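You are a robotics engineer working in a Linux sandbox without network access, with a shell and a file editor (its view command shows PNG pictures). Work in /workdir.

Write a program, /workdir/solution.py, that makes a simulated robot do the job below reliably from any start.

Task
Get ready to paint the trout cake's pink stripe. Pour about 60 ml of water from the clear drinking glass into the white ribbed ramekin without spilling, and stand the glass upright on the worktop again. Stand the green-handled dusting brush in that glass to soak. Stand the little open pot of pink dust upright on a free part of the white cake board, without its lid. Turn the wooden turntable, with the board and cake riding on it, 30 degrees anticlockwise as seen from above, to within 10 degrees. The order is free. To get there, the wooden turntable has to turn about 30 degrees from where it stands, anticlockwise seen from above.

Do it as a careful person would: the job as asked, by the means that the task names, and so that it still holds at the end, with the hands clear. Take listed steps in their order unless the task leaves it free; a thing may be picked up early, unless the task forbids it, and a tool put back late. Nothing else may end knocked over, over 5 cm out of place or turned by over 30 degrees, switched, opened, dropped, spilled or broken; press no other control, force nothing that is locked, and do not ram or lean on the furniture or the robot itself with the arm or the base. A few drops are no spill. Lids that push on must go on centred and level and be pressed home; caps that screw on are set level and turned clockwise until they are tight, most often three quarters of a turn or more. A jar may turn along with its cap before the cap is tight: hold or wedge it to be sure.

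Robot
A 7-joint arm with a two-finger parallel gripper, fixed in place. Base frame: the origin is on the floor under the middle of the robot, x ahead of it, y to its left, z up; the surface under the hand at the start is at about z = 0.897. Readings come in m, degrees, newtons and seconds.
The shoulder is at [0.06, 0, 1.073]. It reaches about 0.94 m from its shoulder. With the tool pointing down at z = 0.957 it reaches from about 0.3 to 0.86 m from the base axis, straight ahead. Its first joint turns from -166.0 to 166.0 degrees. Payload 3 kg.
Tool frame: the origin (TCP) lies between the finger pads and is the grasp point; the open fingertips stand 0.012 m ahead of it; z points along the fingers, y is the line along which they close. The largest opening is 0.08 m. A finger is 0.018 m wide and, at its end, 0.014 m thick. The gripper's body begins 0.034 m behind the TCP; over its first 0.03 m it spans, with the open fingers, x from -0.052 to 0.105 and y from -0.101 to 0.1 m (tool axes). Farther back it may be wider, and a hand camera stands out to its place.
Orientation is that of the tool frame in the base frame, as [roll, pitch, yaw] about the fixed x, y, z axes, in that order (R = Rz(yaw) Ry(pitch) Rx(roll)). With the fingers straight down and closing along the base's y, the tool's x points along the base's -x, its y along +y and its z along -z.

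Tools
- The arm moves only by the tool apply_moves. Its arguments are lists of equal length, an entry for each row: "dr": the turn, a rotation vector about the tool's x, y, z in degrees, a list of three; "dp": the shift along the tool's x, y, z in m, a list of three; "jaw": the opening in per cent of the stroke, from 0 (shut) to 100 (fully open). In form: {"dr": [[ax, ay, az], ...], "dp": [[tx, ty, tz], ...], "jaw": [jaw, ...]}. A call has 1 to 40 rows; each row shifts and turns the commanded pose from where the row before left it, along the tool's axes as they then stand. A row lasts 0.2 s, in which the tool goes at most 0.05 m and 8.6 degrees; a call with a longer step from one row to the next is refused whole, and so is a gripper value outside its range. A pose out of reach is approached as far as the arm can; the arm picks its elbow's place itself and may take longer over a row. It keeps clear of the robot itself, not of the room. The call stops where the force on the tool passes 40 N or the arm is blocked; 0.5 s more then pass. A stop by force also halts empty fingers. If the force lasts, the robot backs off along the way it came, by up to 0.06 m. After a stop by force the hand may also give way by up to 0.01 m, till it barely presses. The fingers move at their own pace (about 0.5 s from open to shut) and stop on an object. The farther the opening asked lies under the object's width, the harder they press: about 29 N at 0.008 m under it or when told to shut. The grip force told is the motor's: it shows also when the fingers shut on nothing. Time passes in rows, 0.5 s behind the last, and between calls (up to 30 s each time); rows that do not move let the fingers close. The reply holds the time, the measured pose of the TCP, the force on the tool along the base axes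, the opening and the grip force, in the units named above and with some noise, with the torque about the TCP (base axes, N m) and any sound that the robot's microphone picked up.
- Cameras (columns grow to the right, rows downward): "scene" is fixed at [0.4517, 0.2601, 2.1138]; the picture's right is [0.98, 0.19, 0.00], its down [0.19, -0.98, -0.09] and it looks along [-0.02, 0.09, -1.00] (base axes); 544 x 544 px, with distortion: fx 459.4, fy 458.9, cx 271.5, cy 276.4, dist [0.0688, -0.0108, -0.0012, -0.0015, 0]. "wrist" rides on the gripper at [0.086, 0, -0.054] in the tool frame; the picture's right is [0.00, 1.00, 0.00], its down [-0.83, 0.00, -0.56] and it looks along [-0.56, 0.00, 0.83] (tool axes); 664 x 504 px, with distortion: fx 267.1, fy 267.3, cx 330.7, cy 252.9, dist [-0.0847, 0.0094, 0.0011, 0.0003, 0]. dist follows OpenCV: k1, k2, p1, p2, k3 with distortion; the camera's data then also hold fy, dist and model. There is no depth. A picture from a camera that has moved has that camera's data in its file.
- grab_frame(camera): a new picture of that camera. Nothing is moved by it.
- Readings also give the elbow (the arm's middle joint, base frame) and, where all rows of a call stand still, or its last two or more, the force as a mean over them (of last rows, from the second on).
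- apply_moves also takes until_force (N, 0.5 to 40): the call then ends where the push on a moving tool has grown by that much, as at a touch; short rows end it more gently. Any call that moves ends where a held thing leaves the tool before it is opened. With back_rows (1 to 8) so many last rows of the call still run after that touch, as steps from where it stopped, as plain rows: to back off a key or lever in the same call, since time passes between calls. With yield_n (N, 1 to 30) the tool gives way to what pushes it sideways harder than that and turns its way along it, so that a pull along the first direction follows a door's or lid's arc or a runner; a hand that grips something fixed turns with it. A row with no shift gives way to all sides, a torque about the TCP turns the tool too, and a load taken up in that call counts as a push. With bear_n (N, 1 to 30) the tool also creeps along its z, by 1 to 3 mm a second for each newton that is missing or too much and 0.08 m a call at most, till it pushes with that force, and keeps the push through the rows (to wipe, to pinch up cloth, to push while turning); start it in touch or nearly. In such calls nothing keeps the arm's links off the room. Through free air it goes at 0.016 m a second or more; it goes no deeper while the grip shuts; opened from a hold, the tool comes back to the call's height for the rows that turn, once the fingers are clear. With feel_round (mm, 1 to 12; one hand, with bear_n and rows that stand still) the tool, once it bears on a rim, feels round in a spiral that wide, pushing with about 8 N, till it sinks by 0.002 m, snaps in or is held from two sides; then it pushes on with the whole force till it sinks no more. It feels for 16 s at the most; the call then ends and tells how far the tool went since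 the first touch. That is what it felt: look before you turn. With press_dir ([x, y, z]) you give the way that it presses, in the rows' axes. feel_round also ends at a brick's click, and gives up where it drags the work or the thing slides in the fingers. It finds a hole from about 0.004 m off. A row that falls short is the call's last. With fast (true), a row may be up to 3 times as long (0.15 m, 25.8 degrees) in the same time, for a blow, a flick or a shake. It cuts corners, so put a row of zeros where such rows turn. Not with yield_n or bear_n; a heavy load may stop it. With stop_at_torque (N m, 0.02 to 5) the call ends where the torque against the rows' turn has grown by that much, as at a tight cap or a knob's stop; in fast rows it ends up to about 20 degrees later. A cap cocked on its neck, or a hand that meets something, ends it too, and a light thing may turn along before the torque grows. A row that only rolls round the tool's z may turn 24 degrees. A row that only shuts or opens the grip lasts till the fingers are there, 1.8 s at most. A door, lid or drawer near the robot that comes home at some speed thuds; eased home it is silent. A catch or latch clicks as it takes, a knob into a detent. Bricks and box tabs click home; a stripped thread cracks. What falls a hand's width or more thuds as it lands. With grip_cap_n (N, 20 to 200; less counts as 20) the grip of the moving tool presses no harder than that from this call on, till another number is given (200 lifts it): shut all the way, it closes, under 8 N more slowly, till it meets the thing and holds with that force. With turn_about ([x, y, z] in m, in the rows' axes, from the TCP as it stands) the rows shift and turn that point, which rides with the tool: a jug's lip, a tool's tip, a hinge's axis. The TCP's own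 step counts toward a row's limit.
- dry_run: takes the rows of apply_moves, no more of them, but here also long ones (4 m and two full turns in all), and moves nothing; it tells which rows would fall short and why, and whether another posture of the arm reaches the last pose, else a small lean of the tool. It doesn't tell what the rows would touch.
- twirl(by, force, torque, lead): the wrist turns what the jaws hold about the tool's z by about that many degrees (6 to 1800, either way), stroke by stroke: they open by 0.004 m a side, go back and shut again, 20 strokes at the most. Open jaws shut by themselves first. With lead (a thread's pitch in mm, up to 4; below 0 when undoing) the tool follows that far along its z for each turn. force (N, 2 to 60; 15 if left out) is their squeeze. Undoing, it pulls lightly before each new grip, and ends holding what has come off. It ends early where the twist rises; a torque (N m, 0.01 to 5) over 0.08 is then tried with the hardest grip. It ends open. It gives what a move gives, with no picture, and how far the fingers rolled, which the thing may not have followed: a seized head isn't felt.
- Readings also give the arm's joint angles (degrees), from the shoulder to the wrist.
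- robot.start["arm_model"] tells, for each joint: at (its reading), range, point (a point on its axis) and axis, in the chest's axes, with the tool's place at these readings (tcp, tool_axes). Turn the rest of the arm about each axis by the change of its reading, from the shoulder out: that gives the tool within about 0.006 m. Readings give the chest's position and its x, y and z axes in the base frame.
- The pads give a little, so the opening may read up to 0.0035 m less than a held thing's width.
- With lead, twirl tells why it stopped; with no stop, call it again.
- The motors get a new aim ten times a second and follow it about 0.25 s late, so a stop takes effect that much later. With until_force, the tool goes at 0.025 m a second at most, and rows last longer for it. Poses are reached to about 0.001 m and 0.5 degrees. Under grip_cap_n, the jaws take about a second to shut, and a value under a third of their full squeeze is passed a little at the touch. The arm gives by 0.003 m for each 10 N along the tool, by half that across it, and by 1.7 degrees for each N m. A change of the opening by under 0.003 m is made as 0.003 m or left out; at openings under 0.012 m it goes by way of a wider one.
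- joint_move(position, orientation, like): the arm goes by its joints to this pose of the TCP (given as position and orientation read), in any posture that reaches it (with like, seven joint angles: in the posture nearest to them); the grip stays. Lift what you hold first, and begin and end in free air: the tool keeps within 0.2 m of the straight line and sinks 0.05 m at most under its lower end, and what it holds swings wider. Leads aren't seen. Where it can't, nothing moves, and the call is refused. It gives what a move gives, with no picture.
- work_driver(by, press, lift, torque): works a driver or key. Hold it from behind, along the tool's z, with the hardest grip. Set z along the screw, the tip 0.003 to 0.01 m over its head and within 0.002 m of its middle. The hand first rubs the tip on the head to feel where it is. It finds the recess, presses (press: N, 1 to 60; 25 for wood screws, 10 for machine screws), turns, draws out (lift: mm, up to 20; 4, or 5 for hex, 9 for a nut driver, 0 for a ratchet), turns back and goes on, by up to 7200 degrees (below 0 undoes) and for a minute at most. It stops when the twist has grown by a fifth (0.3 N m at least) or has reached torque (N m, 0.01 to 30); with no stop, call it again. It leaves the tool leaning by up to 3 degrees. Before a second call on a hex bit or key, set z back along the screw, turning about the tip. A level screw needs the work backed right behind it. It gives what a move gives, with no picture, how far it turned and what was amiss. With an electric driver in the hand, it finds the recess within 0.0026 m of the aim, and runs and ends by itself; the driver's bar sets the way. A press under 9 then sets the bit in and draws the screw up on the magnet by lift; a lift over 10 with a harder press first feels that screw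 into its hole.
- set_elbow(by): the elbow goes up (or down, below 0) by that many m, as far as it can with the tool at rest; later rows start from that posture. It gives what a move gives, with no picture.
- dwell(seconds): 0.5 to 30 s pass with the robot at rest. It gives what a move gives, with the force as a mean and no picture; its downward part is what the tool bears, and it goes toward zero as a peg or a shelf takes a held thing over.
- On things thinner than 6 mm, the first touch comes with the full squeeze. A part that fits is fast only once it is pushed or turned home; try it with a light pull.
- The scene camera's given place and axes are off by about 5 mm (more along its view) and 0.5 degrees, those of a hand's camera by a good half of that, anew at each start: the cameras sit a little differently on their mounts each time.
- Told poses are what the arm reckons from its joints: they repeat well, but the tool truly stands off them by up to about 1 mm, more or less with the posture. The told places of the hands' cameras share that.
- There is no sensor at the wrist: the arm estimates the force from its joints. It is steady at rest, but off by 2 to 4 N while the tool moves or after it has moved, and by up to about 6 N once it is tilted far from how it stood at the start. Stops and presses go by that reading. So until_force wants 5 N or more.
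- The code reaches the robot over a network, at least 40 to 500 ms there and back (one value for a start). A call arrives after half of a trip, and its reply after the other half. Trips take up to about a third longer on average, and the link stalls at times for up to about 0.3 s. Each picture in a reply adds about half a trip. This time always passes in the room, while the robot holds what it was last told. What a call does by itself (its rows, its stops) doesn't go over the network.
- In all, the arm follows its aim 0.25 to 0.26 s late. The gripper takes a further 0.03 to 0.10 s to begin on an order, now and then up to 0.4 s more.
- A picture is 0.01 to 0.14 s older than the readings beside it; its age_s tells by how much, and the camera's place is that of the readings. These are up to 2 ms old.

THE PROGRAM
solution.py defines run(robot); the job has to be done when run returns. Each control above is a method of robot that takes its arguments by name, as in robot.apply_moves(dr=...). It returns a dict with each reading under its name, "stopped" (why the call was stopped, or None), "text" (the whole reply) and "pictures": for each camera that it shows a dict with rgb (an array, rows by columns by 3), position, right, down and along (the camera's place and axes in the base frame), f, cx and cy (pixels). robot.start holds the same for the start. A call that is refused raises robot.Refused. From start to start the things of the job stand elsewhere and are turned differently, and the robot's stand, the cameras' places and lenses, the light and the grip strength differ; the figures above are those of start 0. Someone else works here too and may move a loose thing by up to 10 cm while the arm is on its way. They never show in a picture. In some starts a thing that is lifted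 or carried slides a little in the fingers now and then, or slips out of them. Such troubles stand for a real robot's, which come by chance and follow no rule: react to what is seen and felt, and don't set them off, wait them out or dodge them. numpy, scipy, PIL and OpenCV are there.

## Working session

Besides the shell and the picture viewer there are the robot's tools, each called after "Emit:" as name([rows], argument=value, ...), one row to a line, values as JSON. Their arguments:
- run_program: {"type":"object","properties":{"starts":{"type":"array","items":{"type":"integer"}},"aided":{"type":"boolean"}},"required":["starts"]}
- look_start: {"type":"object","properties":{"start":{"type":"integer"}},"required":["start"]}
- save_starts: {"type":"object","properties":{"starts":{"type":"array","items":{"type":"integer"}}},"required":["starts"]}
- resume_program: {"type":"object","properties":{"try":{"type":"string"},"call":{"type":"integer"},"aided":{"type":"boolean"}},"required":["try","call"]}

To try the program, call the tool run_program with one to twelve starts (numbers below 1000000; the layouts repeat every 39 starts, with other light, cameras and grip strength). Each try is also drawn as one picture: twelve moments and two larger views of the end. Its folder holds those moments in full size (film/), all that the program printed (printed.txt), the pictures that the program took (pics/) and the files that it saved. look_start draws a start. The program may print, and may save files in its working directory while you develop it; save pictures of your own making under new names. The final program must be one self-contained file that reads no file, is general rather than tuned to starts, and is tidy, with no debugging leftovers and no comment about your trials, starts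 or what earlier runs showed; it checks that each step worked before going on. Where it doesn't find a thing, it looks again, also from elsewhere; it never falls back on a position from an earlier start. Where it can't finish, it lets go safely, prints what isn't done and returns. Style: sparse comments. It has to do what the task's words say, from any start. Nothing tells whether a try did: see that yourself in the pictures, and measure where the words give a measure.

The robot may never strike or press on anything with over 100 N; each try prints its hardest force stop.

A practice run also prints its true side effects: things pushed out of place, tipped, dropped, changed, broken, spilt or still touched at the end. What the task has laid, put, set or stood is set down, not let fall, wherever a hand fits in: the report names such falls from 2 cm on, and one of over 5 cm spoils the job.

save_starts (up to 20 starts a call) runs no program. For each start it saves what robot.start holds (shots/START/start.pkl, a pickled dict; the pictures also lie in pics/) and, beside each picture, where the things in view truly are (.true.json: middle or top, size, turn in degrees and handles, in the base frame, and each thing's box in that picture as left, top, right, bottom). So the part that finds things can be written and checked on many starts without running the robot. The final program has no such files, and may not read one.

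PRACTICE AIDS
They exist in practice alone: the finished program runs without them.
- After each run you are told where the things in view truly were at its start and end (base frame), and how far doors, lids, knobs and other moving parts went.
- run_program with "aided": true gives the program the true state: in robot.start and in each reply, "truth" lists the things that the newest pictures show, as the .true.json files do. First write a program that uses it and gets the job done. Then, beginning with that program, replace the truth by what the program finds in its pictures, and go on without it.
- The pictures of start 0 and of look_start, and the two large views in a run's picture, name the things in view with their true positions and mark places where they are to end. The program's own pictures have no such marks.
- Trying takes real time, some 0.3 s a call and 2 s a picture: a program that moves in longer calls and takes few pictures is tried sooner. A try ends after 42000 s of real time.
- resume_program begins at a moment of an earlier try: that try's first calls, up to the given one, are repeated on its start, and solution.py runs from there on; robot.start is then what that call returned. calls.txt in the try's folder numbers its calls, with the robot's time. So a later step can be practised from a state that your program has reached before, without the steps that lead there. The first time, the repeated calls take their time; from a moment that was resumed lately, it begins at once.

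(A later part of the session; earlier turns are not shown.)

Emit:
run_program(starts=[1013,2047,3101,4222,5333,6464,7575,8686,9797,10808], aided=true)

```text
start 1013: the program ran to its end; ended at 346 s after 189 calls; force stops 0; side effects: none; picture: runs/016_start1013/film.png
truly, at the start (base frame, m): water glass middle [0.303, 0.164, 0.938], turned 84.0 degrees; ramekin middle [0.5, 0.165, 0.923], turned 169.0 degrees; dusting brush middle [0.314, 0.295, 0.907], turned -3.0 degrees; pink dust pot middle [0.391, -0.225, 0.915], turned 125.0 degrees; cake board middle [0.592, 0.533, 0.942], turned 109.0 degrees; wooden turntable middle [0.548, 0.559, 0.927], turned to -0.0 degrees (shut 0.0, open 360.0); blue dust pot middle [0.557, 0.298, 0.962], turned 51.0 degrees; green dust pot middle [0.53, 0.388, 0.962], turned 25.0 degrees; blue pot lid middle [0.589, 0.343, 0.951], turned 104.0 degrees; flat brush middle [0.376, 0.048, 0.904], turned -91.0 degrees; green pot lid middle [0.484, 0.426, 0.951], turned 105.0 degrees; pink pot lid middle [0.355, 0.002, 0.903], turned 84.0 degrees
truly, at the end (base frame, m): water glass middle [0.305, 0.142, 0.938], turned 89.0 degrees; ramekin middle [0.5, 0.165, 0.923], turned 169.0 degrees; dusting brush middle [0.268, 0.148, 0.995], turned -98.0 degrees; pink dust pot middle [0.619, 0.341, 0.962], turned -125.0 degrees; cake board middle [0.599, 0.559, 0.942], turned 138.0 degrees; wooden turntable middle [0.548, 0.559, 0.927], turned to 29.7 degrees (shut 0.0, open 360.0); green pot lid middle [0.558, 0.412, 0.951], turned 134.0 degrees; green dust pot middle [0.617, 0.402, 0.962], turned 54.0 degrees; flat brush middle [0.376, 0.048, 0.904], turned -91.0 degrees; blue dust pot middle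 [0.685, 0.337, 0.962], turned 80.0 degrees; trout cake middle [0.589, 0.552, 0.988], turned 138.0 degrees; pink pot lid middle [0.355, 0.002, 0.903], turned 84.0 degrees; blue pot lid middle [0.691, 0.392, 0.951], turned 133.0 degrees
truly, parts that move: wooden turntable turns from 0 (shut) to 360 (open) degrees: -0 at the start, -0.2 to 29.7 on the way, 29.7 at the end
All done.
['turn the turntable the arm fell short'] ['109.3', '65.70', '52.91']

start 2047: the program ran to its end; ended at 278 s after 147 calls; force stops 0; side effects: none; picture: runs/016_start2047/film.png
truly, at the start (base frame, m): water glass middle [0.553, 0.107, 0.935], turned 133.0 degrees; ramekin middle [0.81, 0.325, 0.921], turned -99.0 degrees; dusting brush middle [0.461, 0.201, 0.904], turned 46.0 degrees; pink dust pot middle [0.823, -0.153, 0.912], turned 167.0 degrees; cake board middle [0.458, 0.567, 0.94], turned 158.0 degrees; wooden turntable middle [0.41, 0.549, 0.925], turned to -0.0 degrees (shut 0.0, open 360.0)
truly, at the end (base frame, m): water glass middle [0.554, 0.089, 0.935], turned 128.0 degrees; ramekin middle [0.81, 0.325, 0.921], turned -99.0 degrees; dusting brush middle [0.53, 0.118, 0.992], turned -147.0 degrees; pink dust pot middle [0.63, 0.459, 0.96], turned 157.0 degrees; cake board middle [0.444, 0.588, 0.94], turned -172.0 degrees; wooden turntable middle [0.41, 0.549, 0.925], turned to 29.3 degrees (shut 0.0, open 360.0); flat brush middle [0.688, 0.089, 0.901], turned -42.0 degrees; pink pot lid middle [0.711, 0.042, 0.901], turned 133.0 degrees; green pot lid middle [0.529, 0.461, 0.948], turned -176.0 degrees; green dust pot middle [0.574, 0.499, 0.96], turned 104.0 degrees
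truly, parts that move: wooden turntable turns from 0 (shut) to 360 (open) degrees: -0 at the start, -0 to 29.3 on the way, 29.3 at the end
All done.
[] ['108.8', '62.47', '51.86']

start 3101: the program ran to its end; ended at 271 s after 156 calls; force stops 0; side effects: none; picture: runs/016_start3101/film.png
truly, at the start (base frame, m): water glass middle [0.492, -0.303, 0.943], turned 97.0 degrees; ramekin middle [0.682, -0.266, 0.929], turned 5.0 degrees; dusting brush middle [0.474, -0.172, 0.912], turned 10.0 degrees; pink dust pot middle [0.507, -0.468, 0.92], turned -60.0 degrees; cake board middle [0.691, 0.123, 0.948], turned 122.0 degrees; wooden turntable middle [0.642, 0.138, 0.933], turned to -0.0 degrees (shut 0.0, open 360.0); flat brush middle [0.59, -0.398, 0.909], turned -79.0 degrees; pink pot lid middle [0.58, -0.448, 0.909], turned 97.0 degrees
truly, at the end (base frame, m): water glass middle [0.479, -0.324, 0.943], turned 105.0 degrees; ramekin middle [0.682, -0.266, 0.929], turned 5.0 degrees; dusting brush middle [0.469, -0.192, 0.912], turned 10.0 degrees; pink dust pot middle [0.586, 0.352, 0.968], turned -55.0 degrees; cake board middle [0.693, 0.149, 0.948], turned 151.0 degrees; wooden turntable middle [0.642, 0.138, 0.933], turned to 29.4 degrees (shut 0.0, open 360.0); flat brush middle [0.59, -0.398, 0.909], turned -79.0 degrees; green pot lid middle [0.685, -0.004, 0.956], turned 147.0 degrees; pink pot lid middle [0.58, -0.448, 0.909], turned 97.0 degrees; green dust pot middle [0.744, -0.001, 0.968], turned 67.0 degrees; trout cake middle [0.684, 0.14, 0.994], turned 151.0 degrees; blue dust pot middle [0.825, -0.048, 0.968], turned 93.0 degrees
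truly, parts that move: wooden turntable turns from 0 (shut) to 360 (open) degrees: -0 at the start, -0 to 29.7 on the way, 29.4 at the end
Not done: stand the brush in the glass (the arm has no free way there)
['turn the turntable the arm fell short', 'stand the brush in the glass the brush slipped out of the fingers', 'stand the brush in the glass the brush slipped out of the fingers', 'stand the brush in the glass the arm has no free way there', 'stand the brush in the glass the arm has no free way there', 'stand the brush in the glass the arm has no free way there', 'stand the brush in the glass the arm has no free way there'] ['109.3', '64.08', '56.61']

start 4222: the program ran to its end; ended at 425 s after 227 calls; force stops 0; side effects: none; picture: runs/016_start4222/film.png
truly, at the start (base frame, m): water glass middle [0.639, 0.081, 0.937], turned -51.0 degrees; ramekin middle [0.935, 0.152, 0.923], turned 3.0 degrees; dusting brush middle [0.505, 0.128, 0.906], turned 43.0 degrees; pink dust pot middle [0.772, -0.133, 0.914], turned 155.0 degrees; cake board middle [0.523, 0.493, 0.942], turned 155.0 degrees; wooden turntable middle [0.473, 0.479, 0.927], turned to -0.0 degrees (shut 0.0, open 360.0); green pot lid middle [0.526, 0.341, 0.95], turned 151.0 degrees; trout cake middle [0.515, 0.484, 0.988], turned 155.0 degrees; green dust pot middle [0.585, 0.348, 0.962], turned 71.0 degrees; blue dust pot middle [0.669, 0.307, 0.962], turned 97.0 degrees; blue pot lid middle [0.658, 0.36, 0.95], turned 150.0 degrees
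truly, at the end (base frame, m): water glass middle [0.642, 0.071, 0.937], turned -51.0 degrees; ramekin middle [0.935, 0.152, 0.923], turned 3.0 degrees; dusting brush middle [0.646, 0.108, 0.994], turned -179.0 degrees; pink dust pot middle [0.694, 0.38, 0.962], turned -164.0 degrees; cake board middle [0.509, 0.516, 0.942], turned -175.0 degrees; wooden turntable middle [0.473, 0.479, 0.927], turned to 29.4 degrees (shut 0.0, open 360.0); flat brush middle [0.726, 0.003, 0.903], turned -44.0 degrees; green pot lid middle [0.587, 0.384, 0.95], turned -180.0 degrees; pink pot lid middle [0.746, -0.044, 0.903], turned 130.0 degrees; green dust pot middle [0.635, 0.42, 0.962], turned 101.0 degrees; blue dust pot middle [0.729, 0.425, 0.962], turned 127.0 degrees; blue pot lid middle [0.693, 0.466, 0.95], turned 180.0 degrees; mixing dish middle [0.869, -0.051, 0.907], turned 130.0 degrees
truly, parts that move: wooden turntable turns from 0 (shut) to 360 (open) degrees: -0 at the start, -0 to 29.4 on the way, 29.4 at the end
All done.
['turn the turntable the arm fell short', "stand the pink dust on the board the pot doesn't stay in its place"] ['109.9', '60.33', '48.71']

start 5333: the program ran to its end; ended at 343 s after 151 calls; force stops 0; side effects: none; picture: runs/016_start5333/film.png
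truly, at the start (base frame, m): water glass middle [0.583, 0.26, 0.939], turned 27.0 degrees; ramekin middle [0.725, 0.453, 0.925], turned 108.0 degrees; dusting brush middle [0.401, 0.241, 0.908], turned 54.0 degrees; pink dust pot middle [0.903, -0.071, 0.916], turned 132.0 degrees; cake board middle [0.351, 0.603, 0.944], turned 166.0 degrees; wooden turntable middle [0.305, 0.58, 0.929], turned to -0.0 degrees (shut 0.0, open 360.0); trout cake middle [0.345, 0.593, 0.99], turned 166.0 degrees
truly, at the end (base frame, m): water glass middle [0.579, 0.248, 0.939], turned 25.0 degrees; ramekin middle [0.725, 0.453, 0.925], turned 108.0 degrees; dusting brush middle [0.57, 0.285, 0.996], turned -177.0 degrees; pink dust pot middle [0.54, 0.523, 0.964], turned -162.0 degrees; cake board middle [0.334, 0.623, 0.944], turned -165.0 degrees; wooden turntable middle [0.305, 0.58, 0.929], turned to 29.1 degrees (shut 0.0, open 360.0); flat brush middle [0.641, 0.16, 0.905], turned -34.0 degrees; green pot lid middle [0.434, 0.508, 0.952], turned -169.0 degrees; green dust pot middle [0.475, 0.551, 0.964], turned 111.0 degrees; blue dust pot middle [0.566, 0.573, 0.964], turned 137.0 degrees; pink pot lid middle [0.669, 0.116, 0.905], turned 141.0 degrees; blue pot lid middle [0.523, 0.607, 0.952], turned -170.0 degrees; mixing dish middle [0.792, 0.133, 0.909], turned 141.0 degrees
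truly, parts that move: wooden turntable turns from 0 (shut) to 360 (open) degrees: -0 at the start, -0 to 29.2 on the way, 29.1 at the end
All done.
['turn the turntable the arm fell short'] ['109.9', '72.20', '42.48']

start 6464: the program ran to its end; ended at 287 s after 156 calls; force stops 0; side effects: none; picture: runs/016_start6464/film.png
truly, at the start (base frame, m): water glass middle [0.583, 0.26, 0.936], turned 27.0 degrees; ramekin middle [0.725, 0.453, 0.921], turned 108.0 degrees; dusting brush middle [0.401, 0.241, 0.905], turned 54.0 degrees; pink dust pot middle [0.903, -0.071, 0.913], turned 132.0 degrees; cake board middle [0.351, 0.603, 0.94], turned 166.0 degrees; wooden turntable middle [0.305, 0.58, 0.925], turned to -0.0 degrees (shut 0.0, open 360.0); pink pot lid middle [0.669, 0.116, 0.901], turned 141.0 degrees; flat brush middle [0.641, 0.16, 0.902], turned -34.0 degrees; work sheet middle [0.769, 0.08, 0.898], its own corners [[1.016, 0.084, 0.899], [0.689, 0.314, 0.899], [0.522, 0.077, 0.898], [0.849, -0.153, 0.898]], 100% lying open; mixing dish middle [0.792, 0.133, 0.905], turned 141.0 degrees
truly, at the end (base frame, m): water glass middle [0.58, 0.245, 0.936], turned 15.0 degrees; ramekin middle [0.725, 0.453, 0.921], turned 108.0 degrees; dusting brush middle [0.571, 0.282, 0.993], turned -146.0 degrees; pink dust pot middle [0.536, 0.525, 0.96], turned 94.0 degrees; cake board middle [0.333, 0.623, 0.94], turned -165.0 degrees; wooden turntable middle [0.305, 0.58, 0.925], turned to 29.5 degrees (shut 0.0, open 360.0); flat brush middle [0.641, 0.16, 0.902], turned -34.0 degrees; green pot lid middle [0.435, 0.509, 0.949], turned -169.0 degrees; green dust pot middle [0.475, 0.552, 0.96], turned 111.0 degrees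; blue dust pot middle [0.566, 0.575, 0.96], turned 137.0 degrees; pink pot lid middle [0.669, 0.116, 0.901], turned 141.0 degrees; blue pot lid middle [0.523, 0.609, 0.949], turned -170.0 degrees; mixing dish middle [0.792, 0.133, 0.905], turned 141.0 degrees
truly, parts that move: wooden turntable turns from 0 (shut) to 360 (open) degrees: -0 at the start, -0 to 29.5 on the way, 29.5 at the end
All done.
[] ['109.3', '66.78', '56.61']

start 7575: the program ran to its end; ended at 279 s after 157 calls; force stops 0; side effects: none; picture: runs/016_start7575/film.png
truly, at the start (base frame, m): water glass middle [0.596, 0.051, 0.946], turned 130.0 degrees; ramekin middle [0.719, 0.154, 0.931], turned 130.0 degrees; dusting brush middle [0.509, 0.15, 0.915], turned 43.0 degrees; pink dust pot middle [0.852, -0.213, 0.923], turned -17.0 degrees; cake board middle [0.529, 0.515, 0.95], turned 155.0 degrees; wooden turntable middle [0.479, 0.501, 0.935], turned to -0.0 degrees (shut 0.0, open 360.0)
truly, at the end (base frame, m): water glass middle [0.598, 0.03, 0.946], turned 132.0 degrees; ramekin middle [0.719, 0.154, 0.931], turned 130.0 degrees; dusting brush middle [0.589, 0.066, 1.003], turned -167.0 degrees; pink dust pot middle [0.699, 0.405, 0.971], turned 30.0 degrees; cake board middle [0.515, 0.538, 0.95], turned -175.0 degrees; wooden turntable middle [0.479, 0.501, 0.935], turned to 29.5 degrees (shut 0.0, open 360.0); flat brush middle [0.73, 0.025, 0.912], turned -45.0 degrees; pink pot lid middle [0.75, -0.023, 0.911], turned 130.0 degrees; green pot lid middle [0.593, 0.406, 0.959], turned -180.0 degrees; work sheet middle [0.841, -0.077, 0.909], its own corners [[1.084, -0.12, 0.909], [0.806, 0.168, 0.909], [0.598, -0.034, 0.908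], [0.876, -0.321, 0.909]], 100% lying open; green dust pot middle [0.64, 0.442, 0.971], turned 101.0 degrees
truly, parts that move: wooden turntable turns from 0 (shut) to 360 (open) degrees: -0 at the start, -0 to 29.5 on the way, 29.5 at the end
All done.
['turn the turntable the arm fell short'] ['109.9', '63.54', '52.38']

start 8686: the program ran to its end; ended at 383 s after 173 calls; force stops 0; side effects: none; picture: runs/016_start8686/film.png
truly, at the start (base frame, m): water glass middle [0.593, 0.153, 0.929], turned 142.0 degrees; ramekin middle [0.693, 0.278, 0.915], turned 142.0 degrees; dusting brush middle [0.488, 0.232, 0.898], turned 54.0 degrees; pink dust pot middle [0.927, -0.088, 0.906], turned 149.0 degrees; cake board middle [0.434, 0.594, 0.934], turned 167.0 degrees; wooden turntable middle [0.388, 0.57, 0.919], turned to -0.0 degrees (shut 0.0, open 360.0); trout cake middle [0.428, 0.584, 0.979], turned 167.0 degrees; green pot lid middle [0.468, 0.445, 0.942], turned 162.0 degrees; green dust pot middle [0.524, 0.464, 0.954], turned 83.0 degrees
truly, at the end (base frame, m): water glass middle [0.598, 0.145, 0.929], turned 138.0 degrees; ramekin middle [0.696, 0.265, 0.915], turned 144.0 degrees; dusting brush middle [0.582, 0.179, 0.986], turned -164.0 degrees; pink dust pot middle [0.198, 0.682, 0.954], turned 174.0 degrees; cake board middle [0.417, 0.614, 0.934], turned -164.0 degrees; wooden turntable middle [0.388, 0.57, 0.919], turned to 29.2 degrees (shut 0.0, open 360.0); flat brush middle [0.73, 0.154, 0.895], turned -31.0 degrees; pink pot lid middle [0.758, 0.111, 0.895], turned 142.0 degrees; green pot lid middle [0.519, 0.5, 0.942], turned -168.0 degrees; green dust pot middle [0.558, 0.544, 0.954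], turned 112.0 degrees
truly, parts that move: wooden turntable turns from 0 (shut) to 360 (open) degrees: -0 at the start, -0 to 29.5 on the way, 29.2 at the end
All done.
['turn the turntable the arm fell short', "pour the water the glass doesn't stand between the fingers"] ['109.3', '70.03', '21.26']

start 9797: the program ran to its end; ended at 303 s after 165 calls; force stops 0; side effects: none; picture: runs/016_start9797/film.png
truly, at the start (base frame, m): water glass middle [0.415, 0.172, 0.941], turned 158.0 degrees; ramekin middle [0.645, 0.13, 0.927], turned -83.0 degrees; dusting brush middle [0.255, 0.263, 0.91], turned 9.0 degrees; pink dust pot middle [0.32, -0.242, 0.918], turned -96.0 degrees; cake board middle [0.476, 0.555, 0.946], turned 121.0 degrees; wooden turntable middle [0.427, 0.571, 0.931], turned to -0.0 degrees (shut 0.0, open 360.0); green dust pot middle [0.446, 0.4, 0.966], turned 37.0 degrees; green pot lid middle [0.393, 0.427, 0.954], turned 117.0 degrees; blue dust pot middle [0.492, 0.319, 0.966], turned 63.0 degrees; blue pot lid middle [0.513, 0.369, 0.954], turned 116.0 degrees; trout cake middle [0.464, 0.552, 0.991], turned 121.0 degrees; flat brush middle [0.37, 0.036, 0.907], turned -79.0 degrees
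truly, at the end (base frame, m): water glass middle [0.413, 0.165, 0.941], turned 159.0 degrees; ramekin middle [0.645, 0.13, 0.927], turned -83.0 degrees; dusting brush middle [0.444, 0.144, 0.998], turned 56.0 degrees; pink dust pot middle [0.546, 0.37, 0.966], turned -16.0 degrees; cake board middle [0.477, 0.582, 0.946], turned 150.0 degrees; wooden turntable middle [0.427, 0.571, 0.931], turned to 29.3 degrees (shut 0.0, open 360.0); green pot lid middle [0.468, 0.429, 0.954], turned 146.0 degrees; green dust pot middle [0.527, 0.431, 0.966], turned 66.0 degrees; blue dust pot middle [0.607, 0.383, 0.966], turned 92.0 degrees; flat brush middle [0.37, 0.036, 0.907], turned -79.0 degrees; blue pot lid middle [0.601, 0.437, 0.954], turned 145.0 degrees; pink pot lid middle [0.358, -0.014, 0.907], turned 96.0 degrees; trout cake middle [0.469, 0.573, 0.991], turned 150.0 degrees
truly, parts that move: wooden turntable turns from 0 (shut) to 360 (open) degrees: -0 at the start, -0.2 to 29.3 on the way, 29.3 at the end
All done.
['turn the turntable the arm fell short'] ['109.3', '63.01', '56.61']

start 10808: the program ran to its end; ended at 316 s after 154 calls; force stops 0; side effects: none; picture: runs/016_start10808/film.png
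truly, at the start (base frame, m): water glass middle [0.566, 0.07, 0.935], turned 130.0 degrees; ramekin middle [0.763, 0.256, 0.921], turned -136.0 degrees; dusting brush middle [0.479, 0.168, 0.904], turned 43.0 degrees; pink dust pot middle [0.815, -0.139, 0.912], turned -100.0 degrees; cake board middle [0.498, 0.534, 0.94], turned 155.0 degrees; wooden turntable middle [0.448, 0.52, 0.925], turned to -0.0 degrees (shut 0.0, open 360.0); trout cake middle [0.49, 0.525, 0.986], turned 155.0 degrees; green pot lid middle [0.501, 0.381, 0.948], turned 151.0 degrees; green dust pot middle [0.56, 0.389, 0.96], turned 71.0 degrees; blue pot lid middle [0.633, 0.4, 0.948], turned 150.0 degrees; blue dust pot middle [0.644, 0.347, 0.96], turned 97.0 degrees
truly, at the end (base frame, m): water glass middle [0.57, 0.043, 0.935], turned 130.0 degrees; ramekin middle [0.763, 0.256, 0.921], turned -136.0 degrees; dusting brush middle [0.549, 0.074, 0.992], turned -146.0 degrees; pink dust pot middle [0.663, 0.418, 0.96], turned -115.0 degrees; cake board middle [0.485, 0.556, 0.94], turned -176.0 degrees; wooden turntable middle [0.448, 0.52, 0.925], turned to 29.1 degrees (shut 0.0, open 360.0); flat brush middle [0.7, 0.044, 0.901], turned -45.0 degrees; pink pot lid middle [0.719, -0.004, 0.901], turned 130.0 degrees; green pot lid middle [0.562, 0.424, 0.948], turned -180.0 degrees; work sheet middle [0.81, -0.058, 0.898], its own corners [[1.054, -0.101, 0.899], [0.775, 0.187, 0.898], [0.567, -0.015, 0.898], [0.845, -0.302, 0.898]], 100% lying open; mixing dish middle [0.843, -0.011, 0.905], turned 130.0 degrees
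truly, parts that move: wooden turntable turns from 0 (shut) to 360 (open) degrees: -0 at the start, -0 to 29.4 on the way, 29.1 at the end
All done.
[] ['109.3', '70.57', '56.08']
```

```bash
cd /workdir/dev; python3 summ.py 016
```

```text
016_start1013 rest 0.8 wood -0.4 ml 109/66/53 lower -0.4/-1.2/0.1/-1.2 in 1.00 cpu 44
      24:the arm fell short; 82:seen slide [ 0.0022 -0.0004 -0.0026] [5.1966 0.6612] 0.4551; 105:seen slide [ 0.0036 -0.0009 -0.0054] [ 7.157 -1.0026] 0.3121; 109:slide glass [ 0 -1  3] tilt 7; 115:moved glass 6mm (hand 27mm) tilt 0
016_start10808 rest 0.8 wood 0.5 ml 109/71/56 lower 0.9/-0.4/-0.3/-0.5 in 1.00 cpu 28
      48:seen slide [ 0.0009 -0.0008 -0.0013] [ 5.8254 -3.242 ] 0.3552; 58:moved glass 6mm (hand 22mm) tilt 0; 71:seen slide [ 0.0002 -0.0002 -0.0018] [ 8.0632 -5.3832] 0.2015; 81:moved glass 6mm (hand 24mm) tilt 0
016_start2047 rest 0.4 wood 0.8 ml 109/62/52 lower -0.8/-0.2/-0.2/-0.4 in 1.00 cpu 27
      48:seen slide [ 0.0008 -0.0001 -0.0019] [ 3.8224 -3.0501] 0.3529; 58:moved glass 5mm (hand 22mm) tilt 0; 71:seen slide [ 0.0015 -0.0009 -0.0022] [ 6.1091 -5.7079] 0.2893; 75:slide glass [2 1 3] tilt 9; 77:seen slide [ 0.0032 0.0002 -0.0008] [-2.2758 3.8205] 0.4631
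016_start3101 rest -0.3 wood 0.8 ml 109/64/57 lower -0.3/-0.7/0.2/-0.4/-0.3 cpu 35
      25:the arm fell short; 54:seen slide [-0.0002 -0.0008 -0.0018] [ 4.5871 -2.2271] 0.4898; 58:slide glass [3 1 2] tilt 6; 60:seen slide [ 0.0037 -0.0006 0.0009] [-0. 0.] 0.1970; 64:moved glass 6mm (hand 21mm) tilt 0; 77:seen slide [-0.0007 -0.001 -0.0023] [ 8.3901 -3.7823] 0.3780; 83:seen slide [0.0016 0.0007 0.0015] [-3.7992 4.3513] 0.3376; 135:STOP  the held thing left the tool; t; 135:moved brush 27mm (hand 102mm) tilt 92; 135:in the glass the brush slipped out of the fingers; 141:off brush 26; 154:STOP  the held thing left the tool; t; 154:moved brush 19mm (hand 66mm) tilt 92; 154:in the glass the brush slipped out of the fingers; 156:in the glass the arm has no free way there; 156:in the glass the arm has no free way there; 156:in the glass the arm has no free way there; 156:in the glass the arm has no free way there
016_start4222 rest 0.0 wood 2.0 ml 110/60/49 lower -0.0/-1.6/-0.3/0.8 in 1.00 cpu 76
      23:the arm fell short; 74:seen slide [-0.0012 -0.0004 -0.0023] [ 3.3251 -0.1137] 0.3696; 159:dust on the board the pot doesn't stay in its place
016_start5333 rest 0.8 wood -0.4 ml 110/72/42 lower 0.9/-1.6/-0.0/-1.4 in 1.00 cpu 26
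      23:the arm fell short; 51:seen slide [ 0.0019 -0.0011 -0.0026] [ 6.2396 -2.7973] 0.3147; 61:moved glass 6mm (hand 23mm) tilt 0; 74:seen slide [ 0.0016 -0.0004 -0.0037] [ 3.7606 -3.2935] 0.3127; 84:moved glass 4mm (hand 25mm) tilt 0; 104:off pot 4
016_start6464 rest 0.4 wood 0.5 ml 109/67/57 lower 1.1/-1.0/-0.2/-0.7 in 1.00 cpu 25
      50:seen slide [ 0.0005 -0.0008 -0.001 ] [ 4.1034 -3.8513] 0.3571; 60:moved glass 5mm (hand 22mm) tilt 0; 68:slide glass [1 1 3] tilt 5; 73:seen slide [ 0.0033 -0.0003 -0.0042] [ 7.7834 -2.6605] 0.2270; 83:moved glass 5mm (hand 25mm) tilt 0
016_start7575 rest 0.4 wood 0.6 ml 110/64/52 lower 0.4/-0.2/-0.5/-0.4 in 1.00 cpu 27
      23:the arm fell short; 51:seen slide [ 0.0003 -0.0005 -0.0008] [ 3.8715 -1.6181] 0.4570; 74:seen slide [-0.0004 -0.0009 -0.0026] [ 5.9255 -3.0986] 0.2827; 84:moved glass 6mm (hand 24mm) tilt 0
016_start8686 rest 0.4 wood -0.4 ml 109/70/21 lower -0.3/-12.5/-0.7/-1.4 in 1.00 cpu 39
      23:the arm fell short; 51:seen slide [ 0.0003 0. -0.0162] [ 5.1973 -1.5292] 0.4100; 61:moved glass 8mm (hand 36mm) tilt 0; 72:slide glass [ -8  -1 -11] tilt 61; 72:moved ramekin 13mm (hand 100mm) tilt 0; 74:seen slide [-0.0079 0.0003 -0.0172] [14.9147 -1.0724] 0.2185; 80:seen slide [ 0.006 -0.0002 0.0019] [ 0. -0.] 0.1711; 84:moved glass 8mm (hand 37mm) tilt 0; 87:the glass doesn't stand between the fingers; 93:off glass 17; 125:off pot 7
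016_start9797 rest 0.7 wood -0.2 ml 109/63/57 lower -0.0/-0.9/0.3/-1.4 in 1.00 cpu 38
      24:the arm fell short; 51:seen slide [ 0.0005 -0.001 -0.0013] [ 3.2895 -3.1522] 0.5942; 74:seen slide [ 0.0016 -0.001 -0.0039] [ 6.9277 -1.6606] 0.3173
```

```bash
cd /workdir/dev && wc -l p*.py && cat p1_geom.py p2_view.py
```

```text
  142 p1_geom.py
  137 p2_view.py
  321 p3_find.py
  195 p4_kin.py
  192 p5_place.py
  374 p6_job.py
 1361 total
"""Gets ready to paint the trout cake: turntable, pink dust, water and brush."""
import itertools
import warnings
from collections import namedtuple

import cv2
import numpy as np
from scipy import ndimage
from scipy.optimize import brentq, least_squares
from scipy.spatial.transform import Rotation

Z = np.array([0.0, 0.0, 1.0])

TURN_DEGREES = 30.0
POUR_ML = 60.0
ROUGH_WORKTOP_Z = 0.9
POUR_HEAD = 0.003  # how high the water still stands over the lip when a pour ends

# Sizes of the things, in metres; heights count from the worktop.
BOARD_HALF, BOARD_TOP = np.array([0.254, 0.189]), 0.048
CLUTTER_TOP, CAKE_TOP, CAKE_BEYOND_STRIPE = 0.078, 0.130, 0.075
WOOD_R, WOOD_TOP = 0.207, 0.036
GLASS_R, GLASS_FOOT_R, GLASS_RIM_R, GLASS_H = 0.034, 0.029, 0.0329, 0.0755
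GLASS_INNER_R, GLASS_TAPER, GLASS_DEPTH = 0.0321, 0.072, 0.065
RAMEKIN_R, RAMEKIN_RIM_R, RAMEKIN_H = 0.045, 0.0422, 0.046
POT_R, POT_H, DUST_H = 0.0145, 0.028, 0.014
BRUSH_HANDLE, BRUSH_HEAD, BRUSH_R, BRUSH_AXIS_H = 0.128, 0.075, 0.005, 0.007
LITTER_TOP = 0.014

POT_GRIP_H, POT_OPENING = 0.019, 0.044
BRUSH_GRIP_FROM_NECK, BRUSH_OPENING = 0.04, 0.03
WOOD_GRIP_R, GLASS_LIFT, TRAVEL_H = 0.185, 0.063, 0.27
POUR_RATE = 18.0
POUR_WAYS, POUR_SIDES = range(-180, 180, 15), (-75, -65, -52, -40, -25, 25, 40, 52, 65, 75)

FINGERTIP, PALM, STROKE = 0.012, 0.034, 0.08
ROW_SECONDS, STRAIGHT_ELBOW = 0.2, 33.0
CAMERA_PLACE, CAMERA_AXIS = np.array([0.086, 0.0, -0.054]), np.array([-0.56, 0.0, 0.83])


class Failed(Exception):
    pass


# ---------------------------------------------------------------- geometry

def unit(v):
    v = np.asarray(v, float)
    return v / np.linalg.norm(v, axis=-1, keepdims=True)


def rot(axis, degrees):
    return cv2.Rodrigues(unit(axis) * np.radians(degrees))[0]


def heading(degrees):
    a = np.radians(degrees)
    return np.stack([np.cos(a), np.sin(a), np.zeros_like(a)], -1)


def azimuth(v):
    return float(np.degrees(np.arctan2(v[1], v[0])))


def wrap(degrees, period=360):
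    return (degrees + period / 2) % period - period / 2


def apart(a, b):
    return float(np.hypot(a[0] - b[0], a[1] - b[1]))


def at_height(p, z):
    return np.array([p[0], p[1], z])


def angle_between(a, b):
    return float(np.degrees(np.arccos(np.clip(unit(a) @ unit(b), -1, 1))))


def tool(camera_azimuth, lean=0.0):
    """Fingers down with the camera's side toward an azimuth, then leaning so that this side rises."""
    h, c, s = heading(camera_azimuth), np.cos(np.radians(lean)), np.sin(np.radians(lean))
    x, z = c * h + s * Z, s * h - c * Z
    return np.column_stack([x, np.cross(z, x), z])


def frame(position, axes=np.eye(3)):
    pose = np.eye(4)
    pose[:3, :3], pose[:3, 3] = axes, position
    return pose


def place(pose, points):
    return np.asarray(points) @ pose[:3, :3].T + pose[:3, 3]


def relative(pose, points):
    return (np.asarray(points) - pose[:3, 3]) @ pose[:3, :3]


def shifted(pose, offset):
    return frame(pose[:3, 3] + offset, pose[:3, :3])


def backed(pose, distance):
    return shifted(pose, -distance * pose[:3, 2])


def difference(a, b):
    """How far two poses are apart, in metres and in degrees."""
    turn = Rotation.from_matrix(a[:3, :3].T @ b[:3, :3]).magnitude()
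    return np.array([np.linalg.norm(a[:3, 3] - b[:3, 3]), np.degrees(turn)])


def carried(pose, point, goal, turn):
    """The pose after a turn about a point that rides with it and goes to a goal."""
    return frame(goal + turn @ (pose[:3, 3] - point), turn @ pose[:3, :3])


def aimed(point, distance, axes):
    return frame(point - axes @ (CAMERA_PLACE + distance * CAMERA_AXIS), axes)


def circle(radius, n=72):
    return radius * heading(np.arange(n) * 360.0 / n)


def best_fit(score, centre, spread, first=1500, rounds=12):
    """Maximises a score that takes many parameter rows at once; returns the best row and its score."""
    rng = np.random.default_rng(0)
    centre, spread = np.asarray(centre, float), np.asarray(spread, float)
    rows = np.vstack([centre, centre + spread * rng.uniform(-1, 1, (first, len(centre)))])
    for _ in range(rounds):
        elite = rows[np.argsort(-score(rows))[:24]]
        a, b, c = rng.integers(0, [[6], [24], [24]], (3, 200))
        rows = np.vstack([elite, elite[a] + rng.uniform(0.1, 1, (200, 1)) * (elite[b] - elite[c])])
        rows = np.clip(rows, centre - spread, centre + spread)
    scores = score(rows)
    return rows[np.argmax(scores)], float(scores.max())


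# ---------------------------------------------------------------- cameras

class View:
    """A white-balanced picture with its camera."""

    def __init__(self, picture, mount=np.zeros(6)):
        rgb = np.array(picture["rgb"], np.float32)
        light = rgb.min(-1)
        white = rgb[light >= np.percentile(light, 92)].mean(0)
        self.rgb = rgb * (200 / np.maximum(white, 1))
        self.focal = np.array([picture["f"], picture.get("fy", picture["f"])])
        self.centre = np.array([picture["cx"], picture["cy"]])
        self.dist = np.array(picture.get("dist", np.zeros(5)), float)
        self.told_position = np.array(picture["position"], float)
        self.told_axes = Rotation.from_matrix(
            np.column_stack([picture["right"], picture["down"], picture["along"]])).as_matrix()
        self.correct(mount)
        self.clear = np.ones(self.rgb.shape[:2], np.uint8)

    def correct(self, mount):
        self.position = self.told_position + self.told_axes @ mount[:3]
        self.axes = self.told_axes @ Rotation.from_rotvec(mount[3:]).as_matrix()

    def hide_hand(self, pose, opening):
        parts = [[(0.021, y + dy, z) for dy in (0, 0.02) for z in (-0.034, -0.06)]
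                 for y in np.arange(-0.1, 0.09, 0.02)]
        for side in (-1, 1):
            for outline in ([(0, 0.012), (0.014, 0.012), (0, -0.011), (0.014, -0.011)],
                            [(0.005, -0.008), (0.015, -0.008), (0.01, -0.036), (0.027, -0.036), (0.027, -0.022)]):
                parts.append([(x, side * (opening / 2 + y), z) for x in (-0.011, 0.011) for y, z in outline])
        for part in parts:
            self.hide(place(pose, part))
        self.clear = cv2.erode(self.clear, np.ones((19, 19), np.uint8))

    def hide(self, points):
        cv2.fillConvexPoly(self.clear, cv2.convexHull(self.project(points).astype(np.int32)), 0)

    def project(self, points):
        c = (np.asarray(points, float) - self.position) @ self.axes
        depth = np.maximum(c[..., 2], 1e-3)
        x, y = np.clip(c[..., 0] / depth, -4, 4), np.clip(c[..., 1] / depth, -4, 4)
        k1, k2, p1, p2, k3 = self.dist
        r = np.minimum(x * x + y * y, 3.5)
        gain = 1 + r * (k1 + r * (k2 + r * k3))
        bent = [x * gain + 2 * p1 * x * y + p2 * (r + 2 * x * x), y * gain + p1 * (r + 2 * y * y) + 2 * p2 * x * y]
        return np.stack(bent, -1) * self.focal + self.centre

    def own_rays(self, pixels):
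        K = np.array([[self.focal[0], 0, self.centre[0]], [0, self.focal[1], self.centre[1]], [0, 0, 1]])
        flat = cv2.undistortPointsIter(np.array(pixels, float).reshape(-1, 1, 2), K, self.dist, None, None,
                                       (cv2.TERM_CRITERIA_COUNT, 30, 0))[:, 0]
        return unit(np.column_stack([flat, np.ones(len(flat))]))

    def slide_to(self, point, z):
        """Where the line of sight through a point meets the height z."""
        ray = np.asarray(point) - self.position
        return self.position + ray * (z - self.position[2]) / ray[..., 2:]

    def sample(self, points):
        """Colours at a 2-D array of points, and which of them are in sight."""
        px = self.project(points).astype(np.float32)
        colour = cv2.remap(self.rgb, px, None, cv2.INTER_LINEAR, borderMode=cv2.BORDER_REPLICATE)
        return colour, cv2.remap(self.clear, px, None, cv2.INTER_NEAREST) > 0


class Grid:
    """A level square of points: columns run along the base's x, rows along its y."""

    def __init__(self, centre, half, step):
        self.step = step
        self.corner = np.asarray(centre, float) - [half, half, 0]
        cells = np.arange(int(round(2 * half / step)) + 1)
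        self.points = self.point(np.stack(np.meshgrid(cells, cells), -1))

    def point(self, cell):
        cell = np.asarray(cell, float)
        return self.corner + np.concatenate([cell, np.zeros_like(cell[..., :1])], -1) * self.step

    def cell(self, point):
        return (np.asarray(point) - self.corner)[..., :2] / self.step


def worktop_features(view, z):
    grid = Grid(view.slide_to(view.position + unit(view.axes[:, 2] - Z), z), 0.36, 0.001)
    colour, seen = view.sample(grid.points)
    grey = np.clip(colour.mean(-1), 0, 255).astype(np.uint8)
    mask = cv2.erode(seen.astype(np.uint8), np.ones((15, 15), np.uint8))
    keys, marks = cv2.SIFT_create(3000, contrastThreshold=0.006, enable_precise_upscale=True).detectAndCompute(grey, mask)
    return grid.point(np.reshape([k.pt for k in keys], (-1, 2))), marks


def calibrate(views, z_guess):
    """The hand camera's error on its mount and the worktop's height, from marks seen in several views."""
    features = [worktop_features(v, z_guess) for v in views]
    pairs = []
    for i, (points_a, marks_a) in enumerate(features):
        for j, (points_b, marks_b) in enumerate(features[:i]):
            if min(len(points_a), len(points_b)) < 10:
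                continue
            found = [(m.queryIdx, m.trainIdx) for m, n in cv2.BFMatcher().knnMatch(marks_a, marks_b, k=2)
                     if m.distance < 0.8 * n.distance and apart(points_a[m.queryIdx], points_b[m.trainIdx]) < 0.05]
            if len(found) >= 8:
                a, b = np.array(found).T
                pairs.append((views[i], views[i].own_rays(views[i].project(points_a[a])),
                              views[j], views[j].own_rays(views[j].project(points_b[b]))))
    if len(pairs) < 3:
        return None

    def meet(mount):
        for view in views:
            view.correct(mount)
        misses, heights = [], []
        for one, rays_a, other, rays_b in pairs:
            a, b, base = rays_a @ one.axes.T, rays_b @ other.axes.T, other.position - one.position
            n = np.cross(a, b)
            size = np.linalg.norm(n, axis=1) + 1e-9
            reach = np.sum(np.cross(base, b) * n, 1) / size ** 2
            spread = np.hypot(np.linalg.norm(np.cross(base, a), axis=1), np.linalg.norm(np.cross(base, b), axis=1))
            misses.append(n @ base / spread * one.focal[0])
            heights.append(np.where(size > 0.2, one.position[2] + reach * a[:, 2], np.nan))
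        return np.concatenate(misses), np.concatenate(heights)

    usual = np.array([0.004] * 3 + [0.007] * 3)
    mount = np.zeros(6)
    for scale in (3.0, 0.5):
        mount = least_squares(lambda m: np.concatenate([meet(m)[0], 0.3 * m / usual]), mount,
                              loss="cauchy", f_scale=scale, x_scale=usual).x
    misses, heights = meet(mount)
    heights = heights[(np.abs(misses) < 1) & (np.abs(heights - z_guess) < 0.03)]
    if len(heights) < 30:
        return None
    z = np.median(heights)
    z = float(np.median(heights[np.abs(heights - z) <= 0.004]))
    DBG("calib", len(misses), len(heights), np.median(np.abs(misses)), mount[:3] * 1000, np.degrees(mount[3:]), z)
    return mount, z
```

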